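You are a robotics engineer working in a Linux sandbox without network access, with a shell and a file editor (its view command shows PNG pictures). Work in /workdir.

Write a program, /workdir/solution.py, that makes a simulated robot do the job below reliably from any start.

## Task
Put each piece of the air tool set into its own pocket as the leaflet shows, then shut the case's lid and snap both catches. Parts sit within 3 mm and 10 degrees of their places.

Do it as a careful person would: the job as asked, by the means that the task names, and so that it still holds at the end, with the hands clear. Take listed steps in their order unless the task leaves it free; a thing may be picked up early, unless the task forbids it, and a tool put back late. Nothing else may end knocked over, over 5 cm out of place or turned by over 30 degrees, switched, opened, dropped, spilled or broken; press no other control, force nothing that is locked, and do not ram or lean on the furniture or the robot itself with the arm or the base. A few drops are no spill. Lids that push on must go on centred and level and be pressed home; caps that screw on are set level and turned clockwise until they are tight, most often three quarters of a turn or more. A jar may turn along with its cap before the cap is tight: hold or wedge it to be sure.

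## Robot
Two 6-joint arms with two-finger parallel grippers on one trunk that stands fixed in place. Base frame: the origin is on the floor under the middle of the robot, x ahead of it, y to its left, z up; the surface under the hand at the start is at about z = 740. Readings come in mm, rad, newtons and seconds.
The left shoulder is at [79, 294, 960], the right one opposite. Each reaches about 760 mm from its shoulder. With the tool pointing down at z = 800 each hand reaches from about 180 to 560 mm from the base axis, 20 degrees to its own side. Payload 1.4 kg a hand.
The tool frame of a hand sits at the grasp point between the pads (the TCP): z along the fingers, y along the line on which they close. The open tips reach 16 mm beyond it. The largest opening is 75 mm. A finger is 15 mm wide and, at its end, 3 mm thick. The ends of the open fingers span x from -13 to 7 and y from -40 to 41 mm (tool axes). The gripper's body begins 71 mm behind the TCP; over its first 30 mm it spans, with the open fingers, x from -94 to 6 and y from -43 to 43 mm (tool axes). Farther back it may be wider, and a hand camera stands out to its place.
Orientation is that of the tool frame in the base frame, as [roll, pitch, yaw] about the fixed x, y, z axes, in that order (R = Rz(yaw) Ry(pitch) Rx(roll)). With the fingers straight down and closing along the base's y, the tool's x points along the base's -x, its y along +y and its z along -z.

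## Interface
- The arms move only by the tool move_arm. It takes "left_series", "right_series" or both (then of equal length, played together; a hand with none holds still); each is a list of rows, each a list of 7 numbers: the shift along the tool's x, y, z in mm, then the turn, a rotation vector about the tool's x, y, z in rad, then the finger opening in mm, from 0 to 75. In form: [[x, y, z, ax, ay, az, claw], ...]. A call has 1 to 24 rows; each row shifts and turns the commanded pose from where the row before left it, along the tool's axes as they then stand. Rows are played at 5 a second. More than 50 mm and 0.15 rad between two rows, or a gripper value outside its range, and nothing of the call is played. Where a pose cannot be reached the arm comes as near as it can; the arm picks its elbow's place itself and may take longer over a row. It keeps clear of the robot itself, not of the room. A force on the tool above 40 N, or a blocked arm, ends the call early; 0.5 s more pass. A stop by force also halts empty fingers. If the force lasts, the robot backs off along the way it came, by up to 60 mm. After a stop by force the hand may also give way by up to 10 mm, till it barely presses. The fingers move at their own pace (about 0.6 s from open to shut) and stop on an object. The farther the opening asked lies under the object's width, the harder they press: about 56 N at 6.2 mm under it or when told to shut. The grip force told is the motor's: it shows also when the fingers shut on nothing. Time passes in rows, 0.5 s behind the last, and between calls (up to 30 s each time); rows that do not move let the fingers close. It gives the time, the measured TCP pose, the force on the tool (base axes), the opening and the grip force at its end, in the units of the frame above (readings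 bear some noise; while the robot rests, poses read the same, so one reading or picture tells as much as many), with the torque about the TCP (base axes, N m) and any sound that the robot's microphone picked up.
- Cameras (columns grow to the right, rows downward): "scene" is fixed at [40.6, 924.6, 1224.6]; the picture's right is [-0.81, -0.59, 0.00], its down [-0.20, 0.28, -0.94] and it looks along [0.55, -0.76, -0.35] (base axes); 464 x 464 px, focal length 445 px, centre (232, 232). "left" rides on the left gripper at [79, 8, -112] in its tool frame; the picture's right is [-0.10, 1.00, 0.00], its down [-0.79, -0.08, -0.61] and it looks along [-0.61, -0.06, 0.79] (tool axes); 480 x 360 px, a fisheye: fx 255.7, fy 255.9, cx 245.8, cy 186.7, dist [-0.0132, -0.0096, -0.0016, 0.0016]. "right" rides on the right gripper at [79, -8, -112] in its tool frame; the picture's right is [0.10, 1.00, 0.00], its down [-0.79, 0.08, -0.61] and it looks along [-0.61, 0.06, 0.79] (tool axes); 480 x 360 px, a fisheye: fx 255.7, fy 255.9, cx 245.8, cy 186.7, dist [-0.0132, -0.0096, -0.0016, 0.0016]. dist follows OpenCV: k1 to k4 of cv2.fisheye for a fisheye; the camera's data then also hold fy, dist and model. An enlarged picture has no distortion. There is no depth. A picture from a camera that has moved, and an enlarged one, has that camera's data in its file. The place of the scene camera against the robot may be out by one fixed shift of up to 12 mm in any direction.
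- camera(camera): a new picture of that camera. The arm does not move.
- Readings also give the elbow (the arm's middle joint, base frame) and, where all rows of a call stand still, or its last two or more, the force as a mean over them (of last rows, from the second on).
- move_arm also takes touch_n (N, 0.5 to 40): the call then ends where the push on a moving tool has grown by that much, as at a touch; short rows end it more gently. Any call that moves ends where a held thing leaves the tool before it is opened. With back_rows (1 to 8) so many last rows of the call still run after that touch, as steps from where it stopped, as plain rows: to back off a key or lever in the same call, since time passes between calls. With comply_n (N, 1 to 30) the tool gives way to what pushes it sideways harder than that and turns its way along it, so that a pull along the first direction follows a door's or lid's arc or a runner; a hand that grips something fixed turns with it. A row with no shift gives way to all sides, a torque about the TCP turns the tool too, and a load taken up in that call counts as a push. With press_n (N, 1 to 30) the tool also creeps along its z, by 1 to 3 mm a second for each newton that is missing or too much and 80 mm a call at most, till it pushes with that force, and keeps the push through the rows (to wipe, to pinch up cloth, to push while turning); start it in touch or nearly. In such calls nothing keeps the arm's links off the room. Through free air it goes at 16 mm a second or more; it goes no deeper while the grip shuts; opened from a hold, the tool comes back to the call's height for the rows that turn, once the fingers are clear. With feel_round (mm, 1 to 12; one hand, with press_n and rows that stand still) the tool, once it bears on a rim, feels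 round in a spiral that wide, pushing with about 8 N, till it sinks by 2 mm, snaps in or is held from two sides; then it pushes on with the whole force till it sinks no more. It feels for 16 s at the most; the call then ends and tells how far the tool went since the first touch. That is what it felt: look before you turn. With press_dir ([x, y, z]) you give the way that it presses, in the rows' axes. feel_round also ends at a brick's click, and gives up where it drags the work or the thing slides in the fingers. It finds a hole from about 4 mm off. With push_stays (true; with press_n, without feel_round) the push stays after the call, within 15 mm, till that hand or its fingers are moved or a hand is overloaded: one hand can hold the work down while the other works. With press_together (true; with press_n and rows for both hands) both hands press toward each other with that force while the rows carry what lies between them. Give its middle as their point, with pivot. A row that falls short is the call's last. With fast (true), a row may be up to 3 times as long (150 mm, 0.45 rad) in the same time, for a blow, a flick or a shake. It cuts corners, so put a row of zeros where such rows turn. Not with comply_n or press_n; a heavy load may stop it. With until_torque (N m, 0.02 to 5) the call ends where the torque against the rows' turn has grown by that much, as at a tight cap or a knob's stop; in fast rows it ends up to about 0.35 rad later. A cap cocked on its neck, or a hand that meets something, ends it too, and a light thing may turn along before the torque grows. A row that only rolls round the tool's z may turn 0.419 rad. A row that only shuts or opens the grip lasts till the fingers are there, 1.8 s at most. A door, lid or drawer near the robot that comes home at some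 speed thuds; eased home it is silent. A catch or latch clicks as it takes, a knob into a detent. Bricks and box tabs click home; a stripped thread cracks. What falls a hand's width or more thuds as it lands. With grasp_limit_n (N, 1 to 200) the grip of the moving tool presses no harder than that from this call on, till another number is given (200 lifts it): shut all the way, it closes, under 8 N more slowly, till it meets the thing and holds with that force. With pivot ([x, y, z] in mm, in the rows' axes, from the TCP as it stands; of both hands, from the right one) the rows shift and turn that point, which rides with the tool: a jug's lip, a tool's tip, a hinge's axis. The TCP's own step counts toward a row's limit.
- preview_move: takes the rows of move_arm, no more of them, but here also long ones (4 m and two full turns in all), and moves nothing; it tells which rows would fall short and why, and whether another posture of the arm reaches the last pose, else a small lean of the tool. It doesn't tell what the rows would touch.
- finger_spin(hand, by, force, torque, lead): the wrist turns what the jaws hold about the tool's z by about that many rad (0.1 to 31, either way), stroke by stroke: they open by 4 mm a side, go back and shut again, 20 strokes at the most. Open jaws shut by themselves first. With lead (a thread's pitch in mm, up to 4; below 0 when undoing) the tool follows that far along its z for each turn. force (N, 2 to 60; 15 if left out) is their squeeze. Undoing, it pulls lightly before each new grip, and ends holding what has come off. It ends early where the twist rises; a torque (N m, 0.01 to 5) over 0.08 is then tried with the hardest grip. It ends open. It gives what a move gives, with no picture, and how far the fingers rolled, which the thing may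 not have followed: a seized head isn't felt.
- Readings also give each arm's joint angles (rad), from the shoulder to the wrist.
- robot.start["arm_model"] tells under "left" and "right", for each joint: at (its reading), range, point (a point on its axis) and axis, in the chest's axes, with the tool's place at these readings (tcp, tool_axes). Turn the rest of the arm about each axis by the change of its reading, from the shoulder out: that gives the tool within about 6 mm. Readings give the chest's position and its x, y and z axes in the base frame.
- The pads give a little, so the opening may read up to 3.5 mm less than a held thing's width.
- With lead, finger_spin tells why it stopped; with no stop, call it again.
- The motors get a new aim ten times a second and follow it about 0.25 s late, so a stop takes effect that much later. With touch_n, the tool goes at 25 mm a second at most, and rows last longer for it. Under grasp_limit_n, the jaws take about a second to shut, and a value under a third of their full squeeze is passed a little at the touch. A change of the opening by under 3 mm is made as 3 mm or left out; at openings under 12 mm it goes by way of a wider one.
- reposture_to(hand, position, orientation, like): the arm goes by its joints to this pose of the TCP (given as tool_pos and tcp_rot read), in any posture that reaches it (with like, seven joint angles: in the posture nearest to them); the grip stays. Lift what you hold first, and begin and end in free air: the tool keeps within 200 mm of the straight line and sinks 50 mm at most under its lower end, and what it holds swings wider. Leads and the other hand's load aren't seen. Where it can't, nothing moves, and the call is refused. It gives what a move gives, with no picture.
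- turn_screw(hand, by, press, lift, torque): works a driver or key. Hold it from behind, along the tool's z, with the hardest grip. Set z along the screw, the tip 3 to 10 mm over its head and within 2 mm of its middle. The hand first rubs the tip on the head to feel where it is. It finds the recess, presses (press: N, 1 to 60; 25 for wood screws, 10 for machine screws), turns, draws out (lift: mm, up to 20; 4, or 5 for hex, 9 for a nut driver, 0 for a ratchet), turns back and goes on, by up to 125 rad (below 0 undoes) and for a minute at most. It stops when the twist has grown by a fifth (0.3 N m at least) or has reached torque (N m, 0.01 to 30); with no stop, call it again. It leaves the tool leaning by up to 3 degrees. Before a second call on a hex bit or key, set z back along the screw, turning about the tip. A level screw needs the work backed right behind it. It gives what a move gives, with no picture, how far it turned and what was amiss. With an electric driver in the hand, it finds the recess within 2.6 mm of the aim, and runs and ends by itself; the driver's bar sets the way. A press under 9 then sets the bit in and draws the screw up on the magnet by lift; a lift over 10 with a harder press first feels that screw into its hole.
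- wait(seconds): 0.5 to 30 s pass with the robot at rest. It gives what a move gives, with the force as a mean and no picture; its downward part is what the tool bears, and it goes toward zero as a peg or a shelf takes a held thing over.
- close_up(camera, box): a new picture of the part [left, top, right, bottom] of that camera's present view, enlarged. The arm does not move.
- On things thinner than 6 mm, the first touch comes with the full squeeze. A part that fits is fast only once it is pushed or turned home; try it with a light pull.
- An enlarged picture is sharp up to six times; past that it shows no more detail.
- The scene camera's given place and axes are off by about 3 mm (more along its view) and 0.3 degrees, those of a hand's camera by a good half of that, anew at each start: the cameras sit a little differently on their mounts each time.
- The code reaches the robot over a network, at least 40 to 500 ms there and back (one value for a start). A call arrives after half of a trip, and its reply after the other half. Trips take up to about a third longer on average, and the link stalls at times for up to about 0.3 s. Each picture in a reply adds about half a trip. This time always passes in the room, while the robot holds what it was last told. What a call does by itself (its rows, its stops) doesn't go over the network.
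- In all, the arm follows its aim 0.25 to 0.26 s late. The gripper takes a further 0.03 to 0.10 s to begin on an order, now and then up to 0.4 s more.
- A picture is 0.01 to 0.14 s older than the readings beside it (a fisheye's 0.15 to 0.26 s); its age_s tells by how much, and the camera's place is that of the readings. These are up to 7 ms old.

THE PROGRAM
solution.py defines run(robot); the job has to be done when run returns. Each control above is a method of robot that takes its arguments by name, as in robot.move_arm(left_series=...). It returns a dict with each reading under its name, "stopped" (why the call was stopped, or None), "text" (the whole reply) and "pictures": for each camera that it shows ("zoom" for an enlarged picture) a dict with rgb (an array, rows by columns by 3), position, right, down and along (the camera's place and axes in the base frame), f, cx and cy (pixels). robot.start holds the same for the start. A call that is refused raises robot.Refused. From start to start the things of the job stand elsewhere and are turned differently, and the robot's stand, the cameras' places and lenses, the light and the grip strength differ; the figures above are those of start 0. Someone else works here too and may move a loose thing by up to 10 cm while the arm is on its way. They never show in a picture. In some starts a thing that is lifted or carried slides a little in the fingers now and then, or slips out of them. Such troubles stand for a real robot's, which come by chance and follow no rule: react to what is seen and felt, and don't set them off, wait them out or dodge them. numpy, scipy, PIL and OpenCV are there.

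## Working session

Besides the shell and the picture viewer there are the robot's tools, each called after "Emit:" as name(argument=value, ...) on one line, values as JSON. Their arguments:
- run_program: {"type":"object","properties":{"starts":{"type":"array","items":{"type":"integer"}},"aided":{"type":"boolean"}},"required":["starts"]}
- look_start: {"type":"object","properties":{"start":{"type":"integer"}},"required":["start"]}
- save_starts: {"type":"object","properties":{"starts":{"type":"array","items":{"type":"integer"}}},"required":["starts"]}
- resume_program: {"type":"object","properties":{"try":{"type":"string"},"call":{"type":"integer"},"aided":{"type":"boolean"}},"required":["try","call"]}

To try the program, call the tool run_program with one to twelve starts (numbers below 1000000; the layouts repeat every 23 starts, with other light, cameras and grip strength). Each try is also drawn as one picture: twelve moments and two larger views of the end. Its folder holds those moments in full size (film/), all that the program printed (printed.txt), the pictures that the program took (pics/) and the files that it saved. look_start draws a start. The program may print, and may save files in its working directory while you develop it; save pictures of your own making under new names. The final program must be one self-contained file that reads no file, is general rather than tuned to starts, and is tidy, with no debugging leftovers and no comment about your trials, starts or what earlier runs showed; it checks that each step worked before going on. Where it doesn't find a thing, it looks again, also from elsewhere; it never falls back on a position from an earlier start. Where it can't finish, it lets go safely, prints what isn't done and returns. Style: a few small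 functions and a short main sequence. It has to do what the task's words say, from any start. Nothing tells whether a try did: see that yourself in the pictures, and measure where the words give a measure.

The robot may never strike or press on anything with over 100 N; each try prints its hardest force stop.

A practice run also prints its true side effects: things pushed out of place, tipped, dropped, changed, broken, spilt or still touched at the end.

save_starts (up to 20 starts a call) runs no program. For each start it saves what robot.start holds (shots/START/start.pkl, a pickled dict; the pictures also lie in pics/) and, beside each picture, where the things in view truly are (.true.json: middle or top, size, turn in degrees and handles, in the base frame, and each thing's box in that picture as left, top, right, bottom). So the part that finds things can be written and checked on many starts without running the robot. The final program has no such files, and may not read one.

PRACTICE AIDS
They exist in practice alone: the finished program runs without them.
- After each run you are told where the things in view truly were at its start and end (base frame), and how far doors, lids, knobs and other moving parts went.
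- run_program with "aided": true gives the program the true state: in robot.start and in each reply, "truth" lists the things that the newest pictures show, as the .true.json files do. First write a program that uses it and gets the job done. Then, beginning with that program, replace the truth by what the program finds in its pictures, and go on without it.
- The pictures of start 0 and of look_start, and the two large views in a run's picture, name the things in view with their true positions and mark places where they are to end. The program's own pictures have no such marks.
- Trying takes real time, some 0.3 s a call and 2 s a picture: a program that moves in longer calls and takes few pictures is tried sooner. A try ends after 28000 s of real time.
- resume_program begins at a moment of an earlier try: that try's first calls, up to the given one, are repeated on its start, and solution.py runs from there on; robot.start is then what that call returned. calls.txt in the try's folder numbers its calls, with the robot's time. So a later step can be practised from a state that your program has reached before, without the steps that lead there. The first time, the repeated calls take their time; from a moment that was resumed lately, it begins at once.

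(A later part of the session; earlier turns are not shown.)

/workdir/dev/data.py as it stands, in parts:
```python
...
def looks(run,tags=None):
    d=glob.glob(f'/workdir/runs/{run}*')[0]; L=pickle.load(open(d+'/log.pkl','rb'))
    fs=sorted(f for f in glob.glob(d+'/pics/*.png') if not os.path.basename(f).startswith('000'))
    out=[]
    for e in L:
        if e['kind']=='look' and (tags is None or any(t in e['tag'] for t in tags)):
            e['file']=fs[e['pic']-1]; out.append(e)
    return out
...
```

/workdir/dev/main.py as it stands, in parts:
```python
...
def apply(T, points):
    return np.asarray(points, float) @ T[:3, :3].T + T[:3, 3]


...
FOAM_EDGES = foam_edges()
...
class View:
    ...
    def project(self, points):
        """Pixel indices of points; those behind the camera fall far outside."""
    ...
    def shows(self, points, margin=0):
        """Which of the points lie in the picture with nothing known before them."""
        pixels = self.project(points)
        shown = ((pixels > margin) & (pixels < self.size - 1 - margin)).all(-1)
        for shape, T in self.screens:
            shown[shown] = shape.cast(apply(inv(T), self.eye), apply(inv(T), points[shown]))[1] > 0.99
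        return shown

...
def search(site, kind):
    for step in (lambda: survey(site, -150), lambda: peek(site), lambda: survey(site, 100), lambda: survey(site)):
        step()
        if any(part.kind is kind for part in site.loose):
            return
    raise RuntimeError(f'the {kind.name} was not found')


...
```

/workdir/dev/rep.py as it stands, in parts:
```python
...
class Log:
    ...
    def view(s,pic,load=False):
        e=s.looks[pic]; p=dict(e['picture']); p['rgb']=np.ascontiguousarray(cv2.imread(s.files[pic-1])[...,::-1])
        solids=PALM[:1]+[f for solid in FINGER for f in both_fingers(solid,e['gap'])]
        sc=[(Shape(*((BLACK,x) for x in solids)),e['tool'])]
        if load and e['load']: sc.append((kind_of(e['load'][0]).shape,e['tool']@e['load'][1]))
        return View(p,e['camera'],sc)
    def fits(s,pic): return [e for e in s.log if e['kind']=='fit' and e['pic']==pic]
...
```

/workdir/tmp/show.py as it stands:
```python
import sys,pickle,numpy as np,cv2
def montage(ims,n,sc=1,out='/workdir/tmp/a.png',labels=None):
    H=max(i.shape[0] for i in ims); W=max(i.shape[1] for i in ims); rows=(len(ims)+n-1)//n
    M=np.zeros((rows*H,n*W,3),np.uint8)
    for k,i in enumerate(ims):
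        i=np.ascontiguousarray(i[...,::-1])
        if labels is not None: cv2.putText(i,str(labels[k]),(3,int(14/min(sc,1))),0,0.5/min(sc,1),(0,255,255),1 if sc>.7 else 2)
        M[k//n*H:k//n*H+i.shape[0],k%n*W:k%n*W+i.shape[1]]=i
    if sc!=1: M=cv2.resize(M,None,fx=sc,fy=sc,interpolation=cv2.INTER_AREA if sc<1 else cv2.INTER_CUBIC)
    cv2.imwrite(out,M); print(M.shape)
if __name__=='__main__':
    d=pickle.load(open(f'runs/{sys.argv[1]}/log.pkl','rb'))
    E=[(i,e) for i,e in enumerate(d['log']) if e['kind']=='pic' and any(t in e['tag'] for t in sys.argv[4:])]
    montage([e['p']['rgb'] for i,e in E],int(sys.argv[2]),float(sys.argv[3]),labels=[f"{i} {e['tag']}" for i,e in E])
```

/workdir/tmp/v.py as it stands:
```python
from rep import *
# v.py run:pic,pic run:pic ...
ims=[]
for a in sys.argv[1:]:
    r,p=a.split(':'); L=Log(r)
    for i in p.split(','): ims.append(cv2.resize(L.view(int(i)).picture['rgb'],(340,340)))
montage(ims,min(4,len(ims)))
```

```bash
cd /workdir; echo == 1; W=190 ./n 030_start1 240 | grep -v 'case met\|load pic'| head -24; echo == 14; W=190 ./n 030_start14 60 | head -60; echo == 21; W=190 ./n 030_start21 190 | head -14
```

```text
== 1
[247] SEATED pic 101 steel nipple met 0.70 [ 0.8 -0.4 0.1] mid [-43.6 -1.8 10.5] TRUE [-41. -3. 10.] yaw 119 tilt 0 case [501.0
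[249] again pic 102 tape roll (array([ 3.7, 1.7, -0. ]), 0)
[249] PICK tape roll right [ 541.1 -189.1 749. ] z0 0.00 yaw 10 pitch -28 w 48 t 640.40
[257] INSERT yaw 33 pitch -29 q [0.5, 1.08, 1.01, 0.56, 1.53, -0.07] z -6.00
[265] SEATED pic 107 tape roll met 0.97 [ 0.6 -1.4 -0. ] mid [ 45.8 -101.8 3. ] TRUE [ 50. -103. 3.] yaw -48 tilt 0 case [50
[269] RELOCATE pic 108 left met 0.98 [510.3 81.4] 3.58
[272] SWING left 108.00 2 gap 50.00
[275] reply: stopped in row 10 (left hand): the held thing left the tool; the commanded pose is now the measured one ['heard: thud', 'stopped in row 10 (left hand): the held thing left the t
[275] >> Setback: an arm was stopped: stopped in row 10 (left hand): the held thing left the tool; the commanded pose is now the measured one.
[275] SWING left 2 108.00 gap 27.20
[282] RELOCATE pic 110 left met 0.83 [509.6 80.2] 3.86
[287] >> Setback: the jaws missed the tab of the lid.
[289] RELOCATE pic 111 left met 0.80 [508.6 80.9] 3.99
[289] >> Setback: the dial gauge cannot be brought to its pocket.
[291] RELOCATE pic 112 left met 0.81 [508.4 81.3] 3.94
[291] >> Setback: the dial gauge cannot be brought to its pocket.
[293] RELOCATE pic 113 left met 0.78 [508.1 79.8] 3.80
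[293] >> Setback: the dial gauge cannot be brought to its pocket.
[295] RELOCATE pic 114 left met 0.76 [508.5 81.2] 3.93
[295] >> Setback: the dial gauge cannot be brought to its pocket.
[295] Traceback (most recent call last):
[295] real 970.30 cpu 482.34 calls 295 pics 114
== 14
[69] SURVEY pic 39 () {} missing []
[72] again pic 40 straight connector (array([-1.3, 0.6, 0. ]), 0)
[72] PICK straight connector left [420.5 270.7 748.2] z0 0.00 yaw -36 pitch 0 w 16.40 t 176.60
[78] load pic 42 met 0.97 n 1 gap 15.50 grip [-0.2 -0.3 -0.6 0. 0.2 -0.8]
[78] INSERT yaw -89 pitch 0 q [0.46, 0.71, 1.68, 0.75, 1.57, -1.09] z -5.08
[80] load pic 43 met 0.91 n 2 gap 15.50 grip [-0.2 -0.3 -0.6 0. 0.2 -0.8]
[80] case met 0.92 miss [ 0.7 -1.8 20.9 -0. 0.1 0.3] z 15.86 znom 15.33 mid [-28.9 96.4 24.1] TRUE [-26. 97. 25.] yaw 0 tilt 0 case [452.0, 
[82] case met 0.86 miss [-0.5 -1. 0. 0.1 0.2 -0.2] z -5.05 znom -5.59 mid [-30.1 97.2 3.2] TRUE [-27. 97. 4.] yaw 0 tilt 0 case [452.0, 
[86] SEATED pic 45 straight connector met 0.89 [-0.3 -0.9 -1.4] mid [-29.6 98.2 3.1] TRUE [-27. 97. 3.] yaw -1 tilt 0 case [452.0,
[88] again pic 46 elbow connector (array([-1.8, -3.5, 0. ]), 1)
[88] PICK elbow connector left [516.7 473.1 748.2] z0 0.00 yaw -10 pitch -15 w 32 t 208.30
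[95] load pic 48 met 0.92 n 1 gap 31.10 grip [-0.5 -0.3 -3.2 0.1 0.8 0.3]
[95] SET DOWN [506.5 472.9] 120.00
[97] load pic 49 met 0.90 n 2 gap 31.10 grip [-0.5 -0.3 -3.2 0.1 0.8 0.3]
[102] again pic 50 elbow connector (array([ 1.1, -0.8, -0. ]), 0)
[102] PICK elbow connector left [518.4 469.2 748.2] z0 0.00 yaw 30 pitch -15 w 32 t 236.40
[108] load pic 52 met 0.96 n 1 gap 31.40 grip [-0.3 -0.2 -1.2 0.5 0.2 2. ]
[108] INSERT yaw -86 pitch -15 q [0.47, 0.69, 1.69, 0.62, 1.34, -1.02] z -4.94
[111] load pic 53 met 0.93 n 2 gap 31.40 grip [-0.3 -0.2 -1.2 0.5 0.2 2. ]
[111] case met 0.93 miss [ 0.6 -2.5 22.7 0.2 0.2 0.1] z 17.72 znom 17.25 mid [-25. 33.8 26. ] TRUE [-22. 34. 26.] yaw 0 tilt 0 case [452.0, 
[113] case met 0.89 miss [ 0. -0. 0.8 -0. -0.1 0.2] z -4.16 znom -4.62 mid [-25.7 36.2 4.1] TRUE [-23. 36. 5.] yaw 0 tilt 0 case [452.0, 
[117] SEATED pic 55 elbow connector met 0.95 [0.1 0.2 0.1] mid [-25.7 36.3 3.1] TRUE [-23. 36. 3.] yaw 0 tilt 0 case [452.0, 
[120] again pic 56 tee connector (array([-1.6, -0.2, 0. ]), 0)
[120] PICK tee connector left [420.9 437.6 748.2] z0 0.00 yaw 61 pitch 0 w 32 t 275.10
[127] load pic 58 met 0.97 n 1 gap 31.40 grip [-1.1 -0.5 -1.6 -0. -0.3 -0.7]
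[127] INSERT yaw -89 pitch 0 q [0.51, 0.97, 1.2, 0.98, 1.57, -1.03] z -4.52
[130] load pic 59 met 0.88 n 2 gap 31.40 grip [-1.1 -0.5 -1.6 -0. -0.3 -0.7]
[130] case met 0.78 miss [-2.8 -1.7 20.1 -0.2 -0.1 0.3] z 15.59 znom 15.27 mid [15.2 39.6 23.8] TRUE [19. 39. 25.] yaw 0 tilt 0 case [452.0, 50.
[132] case met 0.79 miss [ 0.6 2.8 3.9 0.2 -0. 0.1] z -0.63 znom -0.95 mid [18.7 44. 7.6] TRUE [22. 44. 8.] yaw 0 tilt 0 case [452.0, 50.
[134] load pic 61 met 0.90 n 2 gap 31.40 grip [-0.8 -0.5 -2. -0. -0.3 -0.7]
[134] case met 0.80 miss [ 0.4 4.1 16. 0.6 0.4 0.1] z 11.46 znom 10.77 mid [18.5 45.2 19.8] TRUE [22. 45. 20.] yaw 0 tilt 1 case [452.0, 50.
[136] case met 0.80 miss [-2.3 -2.1 4.4 0.1 0.6 0. ] z -0.13 znom -0.83 mid [15.8 39.1 8.2] TRUE [19. 39. 9.] yaw 0 tilt 0 case [452.0, 50.
[138] load pic 63 met 0.89 n 2 gap 31.40 grip [-0.8 -0.5 -2.1 -0. -0.3 -0.7]
[138] case met 0.81 miss [-2.8 -2.7 17.3 0.1 1. 0. ] z 12.74 znom 11.96 mid [15.4 38.6 21.1] TRUE [19. 38. 21.] yaw 0 tilt 1 case [452.0, 50.
[140] case met 0.80 miss [ 0.4 -1.1 0.4 0.1 0.1 -0. ] z -4.10 znom -4.87 mid [18.5 40.1 4.2] TRUE [22. 40. 4.] yaw 0 tilt 0 case [452.0, 50.
[144] SEATED pic 65 tee connector met 0.87 [ 0.2 -1.2 -0.3] mid [18.1 41.3 3.1] TRUE [22. 40. 3.] yaw 0 tilt 0 case [452.0, 50.
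[146] again pic 66 tire chuck (array([ 0.6, -0.1, -0.1]), 0)
[146] PICK tire chuck left [299.5 364.7 749. ] z0 0.00 yaw -93 pitch 0 w 12 t 327.60
[153] load pic 68 met 0.94 n 1 gap 11.50 grip [-0.2 -0.3 -2.1 -0. 0.3 -0.2]
[153] SET DOWN [313. 360.] 90.00
[155] load pic 69 met 0.92 n 2 gap 11.50 grip [-0.2 -0.3 -2.1 -0. 0.3 -0.2]
[160] again pic 70 tire chuck (array([-1.9, -1.2, -0. ]), 0)
[160] PICK tire chuck left [311. 358.8 749. ] z0 0.00 yaw 0 pitch 0 w 12 t 357.90
[166] load pic 72 met 0.91 n 1 gap 11.50 grip [-0.8 -0.3 -2. -0. -0.2 0.1]
[166] SET DOWN [313. 360.] 90.00
[168] load pic 73 met 0.92 n 2 gap 11.50 grip [-0.8 -0.3 -2. -0. -0.2 0.1]
[173] again pic 74 tire chuck (array([-1.4, -1.2, -0. ]), 0)
[173] PICK tire chuck left [311.6 358.8 749. ] z0 0.00 yaw 0 pitch 0 w 12 t 382.30
[180] load pic 76 met 0.90 n 1 gap 11.50 grip [ 0.7 -0.3 -1.6 -0. 0. -0. ]
[180] SET DOWN [313. 360.] 90.00
[182] load pic 77 met 0.92 n 2 gap 11.50 grip [ 0.7 -0.3 -1.6 -0. 0. -0. ]
[187] again pic 78 tire chuck (array([-3. , -0.5, -0. ]), 0)
[187] PICK tire chuck left [310. 359.5 749. ] z0 0.00 yaw 0 pitch 0 w 12 t 410.10
[195] load pic 80 met 0.91 n 1 gap 11.50 grip [-0.8 -0.4 -1.7 -0. -0.2 -0. ]
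[195] SET DOWN [313. 360.] 90.00
[197] load pic 81 met 0.92 n 2 gap 11.50 grip [-0.8 -0.4 -1.7 -0. -0.2 -0. ]
[202] again pic 82 tire chuck (array([-2.8, -1.3, -0. ]), 0)
[202] PICK tire chuck left [310.2 358.7 749. ] z0 0.00 yaw 0 pitch 0 w 12 t 441.50
[209] load pic 84 met 0.90 n 1 gap 11.50 grip [ 0.3 -0.3 -1.9 -0. -0.4 0.1]
[209] SET DOWN [313. 360.] 90.00
== 21
[197] load pic 78 met 0.96 n 1 gap 11.20 grip [ 0.1 0.5 -4. -0.1 0.9 -0.1]
[197] SET DOWN [ 461.3 -415. ] -120.00
[200] load pic 79 met 0.93 n 2 gap 11.20 grip [ 0.1 0.5 -4. -0.1 0.9 -0.1]
[205] again pic 80 tire chuck (array([-3. , -0.1, -0. ]), 0)
[205] PICK tire chuck right [ 458.3 -415.1 749. ] z0 0.00 yaw -30 pitch 0 w 12 t 461.10
[212] load pic 82 met 0.94 n 1 gap 11.40 grip [-2.8 0.4 -4.2 -0. 0.3 -0.1]
[212] >> Setback: no place to put the tire chuck down.
[215] RELOCATE pic 83 right met 1.00 [ 508.2 -110.3] -1.08
[215] >> Setback: no place to put the tire chuck down.
[217] RELOCATE pic 84 right met 1.00 [ 507.5 -109.4] -1.01
[217] >> Setback: no place to put the tire chuck down.
[219] RELOCATE pic 85 right met 1.00 [ 507.4 -109.6] -0.99
[219] >> Setback: no place to put the tire chuck down.
[221] RELOCATE pic 86 right met 1.00 [ 507.5 -110.2] -1.11
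```

```bash
cd /workdir; W=175 ./n 030_start14 215 330 | grep -v 'load pic.*n 2' | head -50; echo == 21;  W=150 ./n 030_start21 60 197 | grep -v 'load pic.*n 2\|case met' | tail -32
```

```text
[216] again pic 86 tire chuck (array([-2.6, -1.2, -0. ]), 0)
[216] PICK tire chuck left [310.4 358.8 749. ] z0 0.00 yaw 0 pitch 0 w 12 t 469.20
[223] load pic 88 met 0.91 n 1 gap 11.50 grip [-1.4 -0.3 -2.4 -0. -0.3 0. ]
[223] SET DOWN [313. 360.] 90.00
[228] >> Setback: the tire chuck cannot be brought to its pocket.
[231] RELOCATE pic 90 left met 0.99 [455.1 65.5] 1.96
[233] again pic 91 tire chuck (array([-2.3, -0.2, -0. ]), 0)
[233] PICK tire chuck left [310.7 359.8 749. ] z0 0.00 yaw 0 pitch 0 w 12 t 505.30
[239] load pic 93 met 0.92 n 1 gap 11.50 grip [-0.5 -0.3 -1.5 -0. 0.1 0. ]
[239] SET DOWN [313. 360.] 90.00
[246] again pic 95 tire chuck (array([ 0.3, -1.1, -0. ]), 0)
[246] PICK tire chuck left [313.3 358.9 749. ] z0 0.00 yaw 0 pitch 0 w 12 t 529.30
[252] load pic 97 met 0.91 n 1 gap 11.50 grip [-1.8 -0.3 -2.2 -0. -0.2 -0.4]
[252] SET DOWN [313. 360.] 90.00
[259] again pic 99 tire chuck (array([-2.1, -0.7, -0. ]), 0)
[259] PICK tire chuck left [310.9 359.3 749. ] z0 0.00 yaw 0 pitch 0 w 12 t 553.10
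[266] load pic 101 met 0.91 n 1 gap 11.50 grip [-1.2 -0.4 -1.1 -0. -0.4 -0.1]
[266] INSERT yaw -88 pitch 0 q [0.55, 0.68, 1.75, 0.72, 1.58, -0.99] z -3.06
[268] case met 0.91 miss [ 0. -0.2 18.4 0.1 0.2 -0.2] z 15.31 znom 14.75 mid [-61.5 72.5 24.3] TRUE [-59. 72. 26.] yaw 0 tilt 10 case [452.0,
[270] case met 0.92 miss [-2. 0.9 0.6 0.2 0.4 -0.2] z -2.42 znom -2.98 mid [-63.5 73.6 6.6] TRUE [-61. 74. 8.] yaw 0 tilt 9 case [452.0, 
[272] case met 0.92 miss [-3.3 0.7 16.4 0.4 0.8 -0.3] z 13.38 znom 12.82 mid [-64.7 73.3 22.4] TRUE [-62. 73. 24.] yaw 0 tilt 9 case [452.0, 
[274] case met 0.93 miss [-0.1 0.5 -3. 0. 0.3 0.2] z -6.01 znom -6.57 mid [-61.6 73.2 3. ] TRUE [-59. 73. 4.] yaw 0 tilt 10 case [452.0,
[282] >> Setback: the case is not where it was.
[284] reply: None ['heard: thud, thud']
[286] RELOCATE pic 108 left met 0.96 [424.9 78.2] 16.50
[288] again pic 109 blow gun (array([ 0.5, -0.6, -0.3]), 0)
[288] PICK blow gun left [566.1 333.7 750.7] z0 0.00 yaw -39 pitch -55 w 21.70 t 625.40
[294] load pic 111 met 0.83 n 1 gap 22.90 grip [ 2.7 -1. -2.2 0.3 -0.9 0.2]
[294] SET DOWN [511.4 401.1] -150.00
[301] again pic 113 blow gun (array([ 9.1, -2.1, -0. ]), 0)
[301] PICK blow gun left [542.7 412.9 751. ] z0 0.00 yaw 120 pitch -15 w 13.60 t 654.30
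[308] load pic 115 met 0.83 n 1 gap 21.50 grip [ 1.5 -0.2 0.2 -0. -0.7 -0.1]
[308] INSERT yaw -74 pitch -14 q [0.35, 0.75, 1.59, 0.65, 1.37, -0.92] z -4.80
[311] case met 0.83 miss [ 0.4 0.5 21.2 0.3 -0.1 0.7] z 16.41 znom 17.35 mid [31. 63.3 27.3] TRUE [17. 68. 26.] yaw 15 tilt 1 case [422.0, 63
[313] case met 0.78 miss [ 2.4 -3.8 7.4 -0.6 -0.3 -0.1] z 2.65 znom 3.60 mid [32.9 59.5 13.5] TRUE [20. 65. 13.] yaw 15 tilt 7 case [422.0, 63
[315] load pic 118 met 0.81 n 5 gap 21.50 grip [ 1.6 0.1 -1.1 -0.5 7.6 -1.4]
[315] case met 0.80 miss [ 1.8 1.1 17.6 8.1 -0.2 1.1] z 12.75 znom 11.96 mid [32.4 62.3 23.4] TRUE [19. 66. 21.] yaw 15 tilt 8 case [422.0, 63
[318] case met 0.79 miss [ 2.5 0.5 11. -0.6 -0.4 0.4] z 6.15 znom 5.98 mid [33.1 63.8 17. ] TRUE [19. 68. 15.] yaw 14 tilt 5 case [422.0, 63
[320] load pic 120 met 0.81 n 3 gap 21.50 grip [ 1.4 0.1 0.2 -0.4 13.8 -1.6]
[320] case met 0.83 miss [ 1.5 4.1 19.3 6.1 0.2 0.5] z 14.52 znom 15.11 mid [32.1 66. 25.4] TRUE [17. 70. 24.] yaw 14 tilt 6 case [422.0, 63
[323] case met 0.74 miss [ 1.9 -0. 9.2 -0.9 -0.2 0.3] z 4.37 znom 5.65 mid [32.5 63.3 15.3] TRUE [18. 68. 14.] yaw 14 tilt 7 case [422.0, 63
[325] case met 0.80 miss [ 0.8 6.2 18.8 8.9 0.3 0.4] z 13.98 znom 15.35 mid [31.5 67.6 24.8] TRUE [16. 70. 24.] yaw 14 tilt 8 case [422.0, 63
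[328] case met 0.73 miss [ 2.6 -0.7 8.2 -1.3 -0.2 -0. ] z 3.36 znom 6.37 mid [33.2 62.8 14.3] TRUE [19. 67. 13.] yaw 14 tilt 8 case [422.0, 63
[330] load pic 124 met 0.89 n 5 gap 21.50 grip [ 2.2 0.4 1.6 -1.4 32.8 -3.2]
[330] case met 0.76 miss [ 1.5 4.6 16.3 9.3 -0.3 1.7] z 11.46 znom 14.61 mid [32.1 65.3 22. ] TRUE [17. 69. 22.] yaw 14 tilt 9 case [422.0, 63
== 21
[69] RELOCATE pic 39 right met 1.00 [ 507.5 -109.4] -1.07
[72] SWING right 108.00 15 gap 49.90
[77] again pic 40 straight connector (array([-14.1, 1. , 0.1]), 0)
[77] PICK straight connector left [688.4 73.4 748.2] z0 0.00 yaw -5 pitch -50 w 48 t 181.00
[85] load pic 42 met 0.94 n 1 gap 48.60 grip [-0.3 -0.4 -0.1 0. -1.7 0.4]
[85] SET DOWN [530.6 85. ] 0.00
[90] SWING right 15 108.00 gap 49.90
[97] RELOCATE pic 44 right met 1.00 [ 507.4 -109.3] -1.06
[100] again pic 45 straight connector (array([ 0.7, 0.2, -0. ]), -1)
[100] PICK straight connector left [531.4 85.2 748.2] z0 0.00 yaw -1 pitch -15 w 48 t 241.00
[106] load pic 47 met 0.95 n 1 gap 47.10 grip [ 1.4 -0.4 -0.5 -0. -0.2 0.1]
[106] INSERT yaw -1 pitch -15 q [0.64, 1.11, 0.91, 0.91, 1.72, 0.61] z -5.20
[114] SEATED pic 50 straight connector met 0.98 [ 0.6 -0.2 0.4] mid [-29.6 98.2 3.1] TRUE [-26. 98. 3.] yaw 181 tilt 0 case [502.0
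[116] again pic 51 elbow connector (array([ 0.3, -1.8, 0. ]), 0)
[116] PICK elbow connector left [437.8 284.8 748.2] z0 0.00 yaw -1 pitch -28 w 32 t 269.10
[122] load pic 53 met 0.95 n 1 gap 31.20 grip [-1.2 -0.4 -1.8 0.4 0. 0.3]
[122] INSERT yaw -91 pitch -28 q [0.64, 1.14, 0.88, 0.82, 1.18, -0.88] z -4.00
[146] SEATED pic 64 elbow connector met 0.94 [-0.9 -1.3 0.1] mid [-25.7 36.3 3.1] TRUE [-24. 35. 3.] yaw 0 tilt 0 case [502.0, 
[148] again pic 65 tee connector (array([-1.4, -2.7, 0.1]), 1)
[148] PICK tee connector left [416.1 146.3 748.3] z0 0.00 yaw 32 pitch -44 w 32 t 326.20
[154] load pic 67 met 0.98 n 1 gap 31.20 grip [-1.5 -0.6 0.4 -0.5 0.2 -0.6]
[154] INSERT yaw -92 pitch -44 q [0.53, 1.21, 0.83, 0.67, 0.91, -0.92] z -5.20
[163] SEATED pic 70 tee connector met 0.94 [ 0.8 -1.9 -0.1] mid [18.1 41.2 3.1] TRUE [22. 39. 3.] yaw 0 tilt 0 case [502.0, -10
[168] again pic 71 tire chuck (array([ 44.9, -16.3, -0.1]), -52)
[172] again pic 72 tire chuck (array([ 5.3, -1.3, -0. ]), 1)
[172] PICK tire chuck left [556.5 170.9 749. ] z0 0.00 yaw -1 pitch -15 w 12 t 385.50
[180] load pic 74 met 0.99 n 1 gap 11.20 grip [-2.3 -0.5 -2. -0. -0.2 -0. ]
[180] SET DOWN [416.3 195. ] -90.00
[189] again pic 76 tire chuck (array([-6.7, -3.8, -0. ]), 0)
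[189] PICK tire chuck right [409.6 191.2 749. ] z0 0.00 yaw 0 pitch -50 w 12 t 426.80
[197] load pic 78 met 0.96 n 1 gap 11.20 grip [ 0.1 0.5 -4. -0.1 0.9 -0.1]
[197] SET DOWN [ 461.3 -415. ] -120.00
```

```bash
cd /workdir; cat > tmp/mv.py <<'E'
from rep import *
L=Log(sys.argv[1]); a,b=map(int,sys.argv[2:4])
for e in L.log:
    if e['kind']=='move' and a<=e['n']<=b:
        side='left' if 'left_series' in e['kw'] else 'right'; S=np.array(e['kw'][side+'_series']); r=e['r']
        print(e['n'],side[0],len(S),'d',S[:,:3].sum(0),'open',round(S[-1,6],1),'pos',r[side+'_tool_pos'],'F',r[side+'_force'],'gap',r[side+'_finger_gap'],r[side+'_grip_force'],r.get('heard') or '',(r['stopped'] or '')[:40])
    if e['kind']=='look' and a<=e['n']<=b: print(e['n'],'look',e['pic'],e['tag'])
E
./py tmp/mv.py 030_start14 272 286; ./py tmp/v.py 030_start14:105,106,107,108; ./py tmp/mv.py 030_start1 270 277
```

```text
272 look 104 see_load
273 l 14 d [ 8.5 -1.  31.4] open 0.0 pos [390.8, 122.9, 775.0] F [-1.5, 0.3, 2.6] gap 11.5 36.2  
274 look 105 press_in
275 l 6 d [ -3.5   4.7 -13.4] open 0.0 pos [390.6, 123.7, 776.2] F [0.2, -0.4, -2.0] gap 11.5 35.8  
276 l 6 d [-0.  -0.1 -0.4] open 0.0 pos [390.8, 123.9, 776.7] F [-0.7, -0.3, -3.1] gap 11.5 36.0  
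277 l 5 d [-0.   0.1 -0. ] open 0.0 pos [390.6, 123.4, 776.9] F [0.1, 0.1, -2.5] gap 11.5 36.4  
278 l 5 d [-0.1  0.2  0. ] open 0.0 pos [390.3, 123.2, 777.3] F [-0.6, -0.9, -2.1] gap 11.5 36.5  
279 l 3 d [0. 0. 0.] open 20.5 pos [390.4, 123.2, 777.7] F [0.7, -0.5, -3.1] gap 14.4 0.0  
280 l 9 d [ -1.3   0.  -38.8] open 20.5 pos [378.1, 129.4, 800.9] F [0.3, -0.6, -8.7] gap 14.4 0.0  
281 l 3 d [0. 0. 0.] open 75.0 pos [376.6, 128.5, 803.7] F [1.9, -1.2, -8.3] gap 14.4 0.1  
282 look 106 is_seated
283 l 9 d [  5.2 -16.7 -35.9] open 75.0 pos [360.0, 137.9, 835.8] F [4.8, -1.6, -8.7] gap 14.4 0.1  
284 l 13 d [ -69.3  -19.8 -132.2] open 75.0 pos [395.3, 72.1, 992.0] F [3.3, -0.4, 0.4] gap 74.7 0.0 thud, thud 
285 look 107 relocate_case
286 look 108 relocate_case
(340, 1360, 3)
270 l 14 d [-140.3   28.6  158. ] open 75.0 pos [617.0, 46.7, 962.5] F [1.0, -1.1, 1.7] gap 75.2 0.0  
271 l 8 d [-4.6  4.9 39.1] open 75.0 pos [653.5, 48.3, 957.8] F [-5.8, 3.3, 1.0] gap 75.2 0.0  
272 l 3 d [0. 0. 0.] open 0.0 pos [654.2, 49.7, 958.0] F [-4.2, 1.7, 0.7] gap 50.0 10.8  
273 l 24 d [ 146.5    2.5 -193.2] open 0.0 pos [417.0, 43.7, 878.0] F [-1.6, 1.0, 3.7] gap 50.0 11.2  
274 l 9 d [75.1  5.6 20.9] open 0.0 pos [393.3, 44.2, 797.3] F [-3.0, 2.0, 1.0] gap 50.0 10.8  
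275 l 13 d [ 22.7  -1.3 -32.7] open 0.0 pos [360.0, 44.9, 795.0] F [-1.1, 3.9, 1.5] gap 27.2 0.0 thud stopped in row 10 (left hand): the held 
276 l 24 d [-219.   -11.9   74.4] open 0.0 pos [537.7, 48.7, 967.7] F [-4.2, 1.5, 0.1] gap 0.0 0.1  
277 l 9 d [-4.3  2.3 80.3] open 0.0 pos [618.3, 50.3, 956.9] F [-4.3, 2.4, 0.1] gap 0.0 0.0  
```

View /workdir/tmp/a.png

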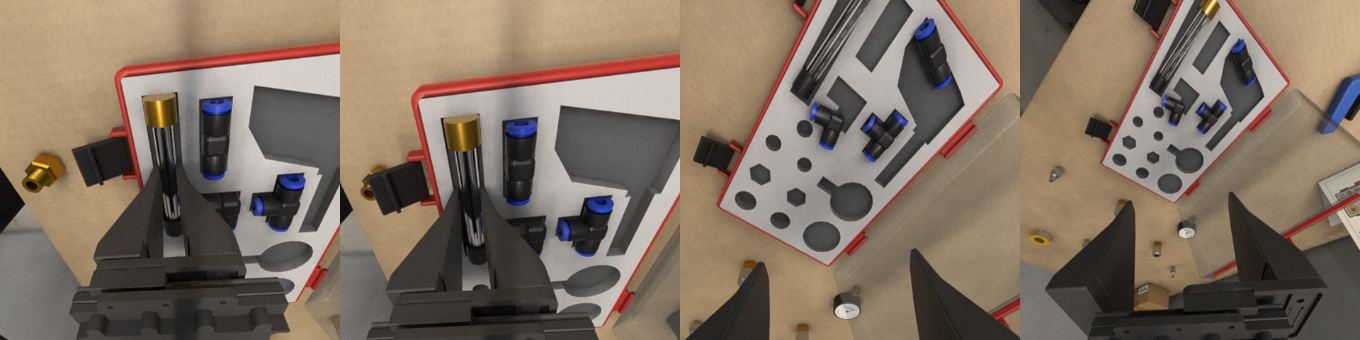

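```bash
cd /workdir; W=150 ./n 030_start19 | grep -n 'Setback\|SURVEY\|SWING\|reply\|RELOC' | head -24;  W=150 ./n 030_start13 | grep -B6 -A2 'Setback' | head -12; ./py tmp/v.py 030_start1:108,110,111 030_start16:159
```

```text
1:[69] SURVEY pic 39 () {} missing []
95:[235] >> Setback: the blow gun does not go into its pocket.
96:[238] RELOCATE pic 107 left met 0.97 [559.3 -0.1] 0.24
151:[353] RELOCATE pic 148 left met 0.96 [559.2 -0.1] 0.23
152:[356] SWING left 108.00 2 gap 49.80
158:[374] SWING left 2 108.00 gap 49.80
159:[381] RELOCATE pic 153 left met 0.94 [558.6 -0.6] 0.24
164:[391] reply: stopped in row 8 (right hand): the held thing left the tool; the commanded pose is now the measured one ['stopped in row 8 (right hand): 
165:[391] >> Setback: the dial gauge slipped out of the jaws.
166:[393] RELOCATE pic 157 right met 0.97 [559.6 -0. ] 0.41
167:[419] SURVEY pic 175 (-150,) {} missing []
169:[448] SURVEY pic 195 (-150,) {} missing []
171:[477] SURVEY pic 215 (-150,) {} missing []
173:[480] >> Setback: the dial gauge cannot be brought to its pocket.
174:[483] RELOCATE pic 218 right met 0.97 [559.7 -0.1] 0.34
175:[509] SURVEY pic 236 (-150,) {} missing []
177:[538] SURVEY pic 256 (-150,) {} missing []
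179:[567] SURVEY pic 276 (-150,) {} missing []
181:[570] >> Setback: the dial gauge cannot be brought to its pocket.
182:[573] RELOCATE pic 279 right met 0.97 [559.8 -0.5] 0.34
183:[599] SURVEY pic 297 (-150,) {} missing []
185:[628] SURVEY pic 317 (-150,) {} missing []
187:[657] SURVEY pic 337 (-150,) {} missing []
189:[660] >> Setback: the dial gauge cannot be brought to its pocket.
[149] load pic 67 met 0.88 n 2 gap 11.20 grip [ 0.4 0.5 -1. 0.1 0.8 0.1]
[149] case met 0.79 miss [-2.2 -5.6 10.9 -1.1 0.7 -0.2] z 6.84 znom 5.73 mid [-63.6 67.2 15.8] TRUE [-61. 64. 16.] yaw 0 tilt 7 case [552.0, 
[151] case met 0.74 miss [-0.1 0.4 3.5 -0.2 -0.2 0. ] z -0.54 znom -1.64 mid [-61.7 73.1 8.5] TRUE [-59. 70. 9.] yaw 0 tilt 8 case [552.0, 
[153] load pic 69 met 0.84 n 2 gap 11.20 grip [ 1.2 0.4 -2.5 0.1 0.8 0.1]
[153] case met 0.80 miss [-2. -2.1 16.9 -0.5 0.7 0.1] z 12.87 znom 11.42 mid [-63.4 70.7 21.9] TRUE [-61. 70. 22.] yaw 0 tilt 7 case [552.0, 
[155] case met 0.82 miss [-1.5 0.2 -0.9 -0.2 0.2 0. ] z -4.94 znom -6.37 mid [-63. 72.9 4.1] TRUE [-60. 72. 4.] yaw 0 tilt 8 case [552.0, 
[162] >> Setback: the case is not where it was.
[165] RELOCATE pic 72 right met 0.97 [552.1 -18.2] 1.19
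[168] again pic 73 blow gun (array([ 4.5, -3.1, 0.1]), 1)
(340, 1360, 3)
```

View /workdir/tmp/a.png

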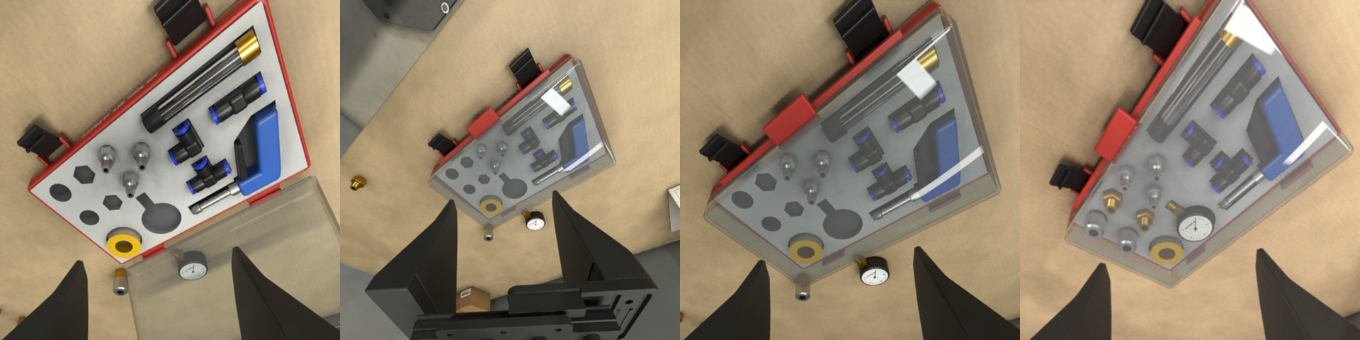

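```bash
cd /workdir; W=160 ./n 030_start19 356 424; W=150 ./n 030_start19 175 262 | grep -v 'load pic.*n 2' | cut -c1-140| head -24;  ./py tmp/v.py 030_start19:155,156,176,177
```

```text
[356] SWING left 108.00 2 gap 49.80
[361] again pic 149 dial gauge (array([-0.7, -0. , -0. ]), -1)
[361] PICK dial gauge right [ 727. -110. 752.1] z0 0.00 yaw 30 pitch -53 w 50 t 735.10
[369] load pic 151 met 0.93 n 1 gap 47.60 grip [-2.5 -0.7 -2. -0.4 1.8 -0.1]
[369] SET DOWN [ 576.8 -244.7] 30.00
[371] load pic 152 met 0.99 n 2 gap 47.30 grip [-2.5 -0.7 -2. -0.4 1.8 -0.1]
[374] SWING left 2 108.00 gap 49.80
[381] RELOCATE pic 153 left met 0.94 [558.6 -0.6] 0.24
[384] again pic 154 dial gauge (array([-0.7, -0.6, 0.1]), 2)
[384] PICK dial gauge right [ 566.9 -250.6 752.1] z0 0.00 yaw 42 pitch -37 w 50 t 802.40
[390] load pic 156 met 0.86 n 1 gap 47.30 grip [ 1.3 -0.2 -0.7 0.1 0.7 0.1]
[390] INSERT yaw 10 pitch -38 q [0.48, 1.08, 1.08, 0.35, 1.75, 0.24] z -9.50
[391] reply: stopped in row 8 (right hand): the held thing left the tool; the commanded pose is now the measured one ['stopped in row 8 (right hand): the held t
[391] >> Setback: the dial gauge slipped out of the jaws.
[393] RELOCATE pic 157 right met 0.97 [559.6 -0. ] 0.41
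[419] SURVEY pic 175 (-150,) {} missing []
[422] again pic 177 dial gauge False
[178] load pic 78 met 0.84 n 1 gap 22.10 grip [ 4.9 -0.2 -3. 0.2 1.9 -0.1]
[178] INSERT yaw -14 pitch -46 q [0.38, 0.84, 1.64, -0.14, 1.67, 0.09] z -9.00
[180] case met 0.89 miss [-5.5 1.3 18.6 0.6 1.1 -0.2] z 9.64 znom 9.69 mid [25.3 64.5 21.1] TRUE [29. 64. 20.] yaw -1 tilt 1 case [552.0, 0.
[182] case met 0.88 miss [ 3.4 -2.5 9.4 -0.7 -1.1 0. ] z 0.36 znom 0.58 mid [33.8 60.8 10.9] TRUE [38. 60. 10.] yaw -1 tilt 3 case [552.0, 0
[184] case met 0.90 miss [-0.8 -0.7 13.4 0.1 0.7 -0.1] z 4.41 znom 4.74 mid [30. 62.6 15.7] TRUE [34. 62. 15.] yaw -1 tilt 1 case [551.0, 0.
[186] case met 0.88 miss [ 2.7 1.3 12.1 0.1 -1. 0.1] z 3.05 znom 3.48 mid [33.1 64.5 13.6] TRUE [38. 64. 13.] yaw -1 tilt 3 case [551.0, 0.
[188] case met 0.89 miss [ 3.3 1.7 15.6 0.5 -0.6 0.1] z 6.58 znom 8.11 mid [33.8 64.8 17.3] TRUE [33. 67. 18.] yaw 0 tilt 1 case [551.0, 0.0
[190] case met 0.88 miss [-0.1 1. 9.8 -0.5 -0.7 0.1] z 0.79 znom 2.26 mid [30.3 64.3 11.5] TRUE [29. 67. 12.] yaw -1 tilt 1 case [551.0, 0.
[192] case met 0.90 miss [-4.1 2.8 14.9 -0.1 0.9 0.1] z 5.87 znom 7.95 mid [26.6 66.1 17.3] TRUE [24. 69. 19.] yaw -1 tilt 0 case [551.0, 0.
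[194] case met 0.88 miss [-0.1 1.2 8.7 -0.1 -0.7 -0.1] z -0.26 znom 1.71 mid [30.3 64.6 10.4] TRUE [28. 68. 12.] yaw -1 tilt 1 case [551.0, 
[196] case met 0.92 miss [-5.5 3.6 13.5 0.5 0.7 -0.1] z 4.47 znom 6.41 mid [25.2 66.8 15.8] TRUE [23. 70. 17.] yaw -1 tilt 1 case [551.0, 0.
[198] case met 0.88 miss [-1. 1. 8.6 -0.2 -0.4 -0. ] z -0.43 znom 1.40 mid [29.5 64.3 10.4] TRUE [27. 67. 12.] yaw -1 tilt 1 case [551.0, 0.
[200] case met 0.92 miss [-7.6 3.7 14.7 0.4 1.2 0. ] z 5.68 znom 7.36 mid [23.2 66.9 17.2] TRUE [22. 69. 18.] yaw -1 tilt 1 case [551.0, 0.
[202] case met 0.91 miss [ 0.7 -0.1 9.1 -0.3 -0.6 0. ] z 0.08 znom 1.65 mid [31.2 63.2 10.8] TRUE [30. 66. 12.] yaw -1 tilt 1 case [551.0, 0
[204] case met 0.90 miss [-6. 2.5 13.8 0.3 1. 0.1] z 4.84 znom 6.56 mid [24.8 65.6 16.3] TRUE [23. 68. 17.] yaw -1 tilt 1 case [551.0, 0.
[206] case met 0.90 miss [-0.3 0. 9. -0.1 -0.7 -0.2] z -0.02 znom 1.59 mid [30.2 63.4 10.7] TRUE [29. 66. 12.] yaw -1 tilt 1 case [551.0, 0.
[208] case met 0.90 miss [-5.5 2.2 14.5 0.4 0.5 -0.2] z 5.53 znom 7.22 mid [25.2 65.4 16.8] TRUE [24. 68. 18.] yaw -1 tilt 1 case [551.0, 0.
[210] case met 0.90 miss [-0.2 -0.4 9.3 -0.4 -0.6 0.1] z 0.25 znom 1.84 mid [30.2 62.9 11. ] TRUE [29. 65. 12.] yaw 0 tilt 1 case [551.0, 0.
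[212] case met 0.92 miss [-5.4 1.6 14.2 0.2 0.7 0. ] z 5.25 znom 7.10 mid [25.4 64.8 16.6] TRUE [24. 68. 18.] yaw 0 tilt 0 case [551.0, 0.0
[214] case met 0.89 miss [-1.5 -0.6 8.8 -0.2 -0.6 -0.3] z -0.22 znom 1.54 mid [28.9 62.9 10.5] TRUE [27. 66. 12.] yaw -1 tilt 1 case [551.0,
[216] case met 0.92 miss [-6.9 1.7 15.9 0.2 0.5 -0.3] z 6.94 znom 8.64 mid [23.8 65.1 18.2] TRUE [22. 68. 19.] yaw -1 tilt 0 case [551.0, 0.
[218] case met 0.91 miss [-0.4 -0.1 8.9 -0.3 -0.5 0.2] z -0.06 znom 1.56 mid [30.1 63.2 10.7] TRUE [29. 66. 12.] yaw 0 tilt 1 case [551.0, 0
[220] case met 0.90 miss [-5.8 2.3 14.3 0.3 0.9 0.1] z 5.29 znom 6.98 mid [24.9 65.5 16.7] TRUE [24. 68. 18.] yaw 0 tilt 1 case [551.0, 0.0
[222] case met 0.89 miss [ 0.7 1.2 8.9 -0.2 -0.6 0.1] z -0.05 znom 1.54 mid [31.2 64.4 10.7] TRUE [30. 67. 12.] yaw 0 tilt 1 case [551.0, 0.
(340, 1360, 3)
```

View /workdir/tmp/a.png

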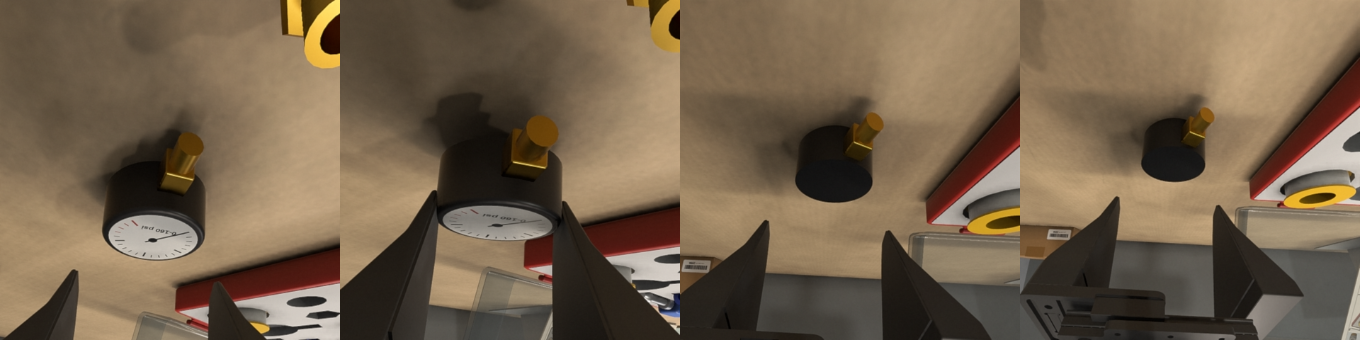

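```bash
cd /workdir; cat > tmp/s2.py <<'E'
import re,glob,numpy as np,collections
G=collections.defaultdict(list)
for d in sorted(glob.glob('/workdir/runs/029_*')+glob.glob('/workdir/runs/030_*')):
    Z={'left':[],'right':[]}; cur=None
    for l in open(d+'/notes.txt'):
        m=re.search(r'PICK (.*) (left|right) .*pitch (\S+) w (\S+)',l)
        if m: cur=m.groups(); continue
        m=re.search(r'load pic.*gap (\S+) grip \[(.*)\]',l)
        if m and cur:
            g=list(map(float,m[2].split())); Z[cur[1]].append(g[2]); G[cur[0],cur[3]].append(float(m[1])); cur=None
    print(d[-11:],*(f"{k[0]}:"+' '.join(f'{z:.0f}' for z in v[:11]) for k,v in Z.items()))
for k,v in G.items(): print(k,len(v),np.percentile(v,[0,50,100]),end='; ')
E
./py tmp/s2.py
cat > tmp/s3.py <<'E'
from rep import *
R=[]
for d in sorted(glob.glob('/workdir/runs/029_*')+glob.glob('/workdir/runs/030_*')):
    L=Log(os.path.basename(d)); o=[]
    for p,e in L.looks.items():
        if e['tag']=='relocate_case':
            f=L.fits(p)[-1]
            if f['met']<.35: continue
            v=L.view(p); P=apply(f['T'],FOAM_EDGES[0]+2*FOAM_EDGES[2]); P=P[v.shows(P)]; c,r=v.project(P).astype(int).T
            o.append(round(float(np.median(v.rgb[r,c,1])/v.wood[1]),2))
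    print(d[-11:],o[-9:])
E
echo; ./py tmp/s3.py
```

```text
/029_start1 l:2 -1 0 -1 0 -5 -2 2 r:1 0 -0
029_start12 l:0 -1 -1 -3 -3 -2 -1 -0 r:-2 -3 -0 0 1 -5 0 1 0 -0 -0
029_start16 l:-2 r:
029_start19 l:-0 -1 -1 -0 -4 r:1 1 -0 1
029_start21 l: r:
029_start22 l:-0 1 -0 -2 -1 -1 -2 -1 -2 -1 2 r:2 -0 -2 -1 1 -2 -0 -2 -1
/030_start1 l:2 -0 -1 -1 -1 2 -0 2 r:5 -1 0
030_start13 l:-1 -1 -0 -1 -2 0 r:-1 -2 -0 2 -2 -1 -2 2 1 -2 0
030_start14 l:-1 -3 -1 -2 -2 -2 -2 -2 -2 -2 -2 r:
030_start16 l:-0 -2 -2 -1 1 r:-2 -2 -2 -1 -0 3 -0 -1 -0 -0 -3
030_start19 l:-1 -1 -0 -3 -1 -3 1 r:-1 -0 -2 0 -2 -1
030_start21 l:-0 -0 -2 0 -2 r:-4 -4
('straight connector', '48') 8 [46.8 47.  48.6]; ('elbow connector', '32') 13 [30.9 31.2 31.4]; ('tee connector', '32') 8 [31.  31.2 31.4]; ('tee connector', '48') 6 [46.8  46.95 47.2 ]; ('tire chuck', '12') 25 [11.2 11.5 11.6]; ('blow gun', '13.60') 6 [12.8 12.8 21.5]; ('blow gun', '21.70') 16 [22.1 22.4 22.9]; ('steel nipple', '16.40') 22 [15.2 15.5 15.7]; ('steel nipple', '10.70') 6 [9.5 9.6 9.8]; ('tape roll', '48') 9 [45.6 46.4 47. ]; ('straight connector', '16.40') 5 [15.5 15.7 15.8]; ('dial gauge', '50') 7 [47.3 47.8 48. ]; ('hex reducer', '20.60') 8 [19.8 19.8 19.9]; ('quick coupler', '25.40') 8 [23.9  23.95 24.  ]; ('elbow connector', '16.40') 1 [15.7 15.7 15.7]; 
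/029_start1 [1.24, 1.18, 1.18, 1.18, 1.18, 1.18, 1.18]
029_start12 [1.19, 1.2, 1.19, 1.18, 1.01, 0.82, 0.79]
029_start16 [1.22, 1.22, 1.22, 1.22, 1.23, 1.22]
029_start19 [1.17, 1.18, 1.17, 1.17, 1.18]
029_start21 [1.29, 1.29, 1.29, 1.29, 1.28]
029_start22 [1.28, 1.27, 1.25, 1.24, 1.21, 1.05, 0.84, 0.78]
/030_start1 [1.19, 0.87, 0.89, 0.9, 0.9, 0.9]
030_start13 [1.26, 0.99, 0.84, 0.8]
030_start14 [1.23, 1.19, 1.2, 1.22, 1.21, 1.2, 1.2]
030_start16 [1.29, 1.29, 1.04, 0.87, 0.81]
030_start19 [1.2, 1.17, 1.19, 1.2, 1.18, 1.17, 1.17, 1.17]
030_start21 [1.29, 1.28, 1.24, 1.24, 1.24, 1.24, 1.24]
```

```bash
cd /workdir; ./py - <<'E'
from rep import *
L=Log('030_start19'); 
for t in L.looks[176]['truth']:
    if 'gauge' in t['name']: print(t)
L=Log('030_start14')
for t in L.looks[108]['truth'][:6]: print({k:v for k,v in t.items() if k!='box'})
E
cat runs/030_start19/calls.txt | sed -n '389,392p' | cut -c1-150; ./py tmp/mv.py 030_start19 389 392
```

```text
{'name': 'dial gauge', 'centre': [574.0, -221.0, 752.0], 'size': [50.0, 71.0, 24.0], 'yaw': 67.0, 'tilt': 180, 'foot_top_z': [740.0, 764.0]}
{'name': 'blow gun', 'centre': [579.0, 314.0, 751.0], 'size': [125.0, 76.0, 22.0], 'yaw': 63.0, 'tilt': 0, 'foot_top_z': [740.0, 762.0]}
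{'name': 'dial gauge', 'centre': [639.0, -84.0, 752.0], 'size': [50.0, 71.0, 24.0], 'yaw': -153.0, 'tilt': 0, 'foot_top_z': [740.0, 764.0]}
{'name': 'thread tape roll', 'centre': [412.0, -430.0, 749.0], 'size': [48.0, 48.0, 18.0], 'yaw': -147.0, 'tilt': 0, 'foot_top_z': [740.0, 758.0]}
{'name': 'tire chuck', 'centre': [348.0, 123.0, 771.0], 'size': [109.0, 18.0, 18.0], 'yaw': -80.0, 'tilt': 3, 'foot_top_z': [759.0, 783.0]}
{'name': 'quick coupler', 'centre': [477.0, -158.0, 762.0], 'size': [25.0, 25.0, 44.0], 'yaw': -91.0, 'tilt': 0, 'foot_top_z': [740.0, 784.0]}
{'name': 'hex reducer', 'centre': [-691.0, 433.0, 15.0], 'size': [21.0, 24.0, 30.0], 'yaw': 27.0, 'tilt': 0, 'foot_top_z': [0.0, 30.0]}
389 813.0 s move_arm
390 813.0 s close_up
391 816.5 s move_arm
392 819.8 s move_arm
389 r 6 d [-22.4  -4.6 -23. ] open 0.0 pos [562.8, -249.1, 776.4] F [0.1, 0.2, -2.5] gap 47.3 36.4  
390 look 156 see_load
391 r 12 d [-98.9 175.2  50.2] open 0.0 pos [588.8, -68.0, 885.1] F [1.4, 1.2, 0.8] gap 5.0 0.1  stopped in row 8 (right hand): the held 
392 r 13 d [  43.5   70.7 -137.2] open 0.0 pos [468.4, -43.1, 978.6] F [-0.1, -0.2, -2.0] gap 0.0 20.6  
```

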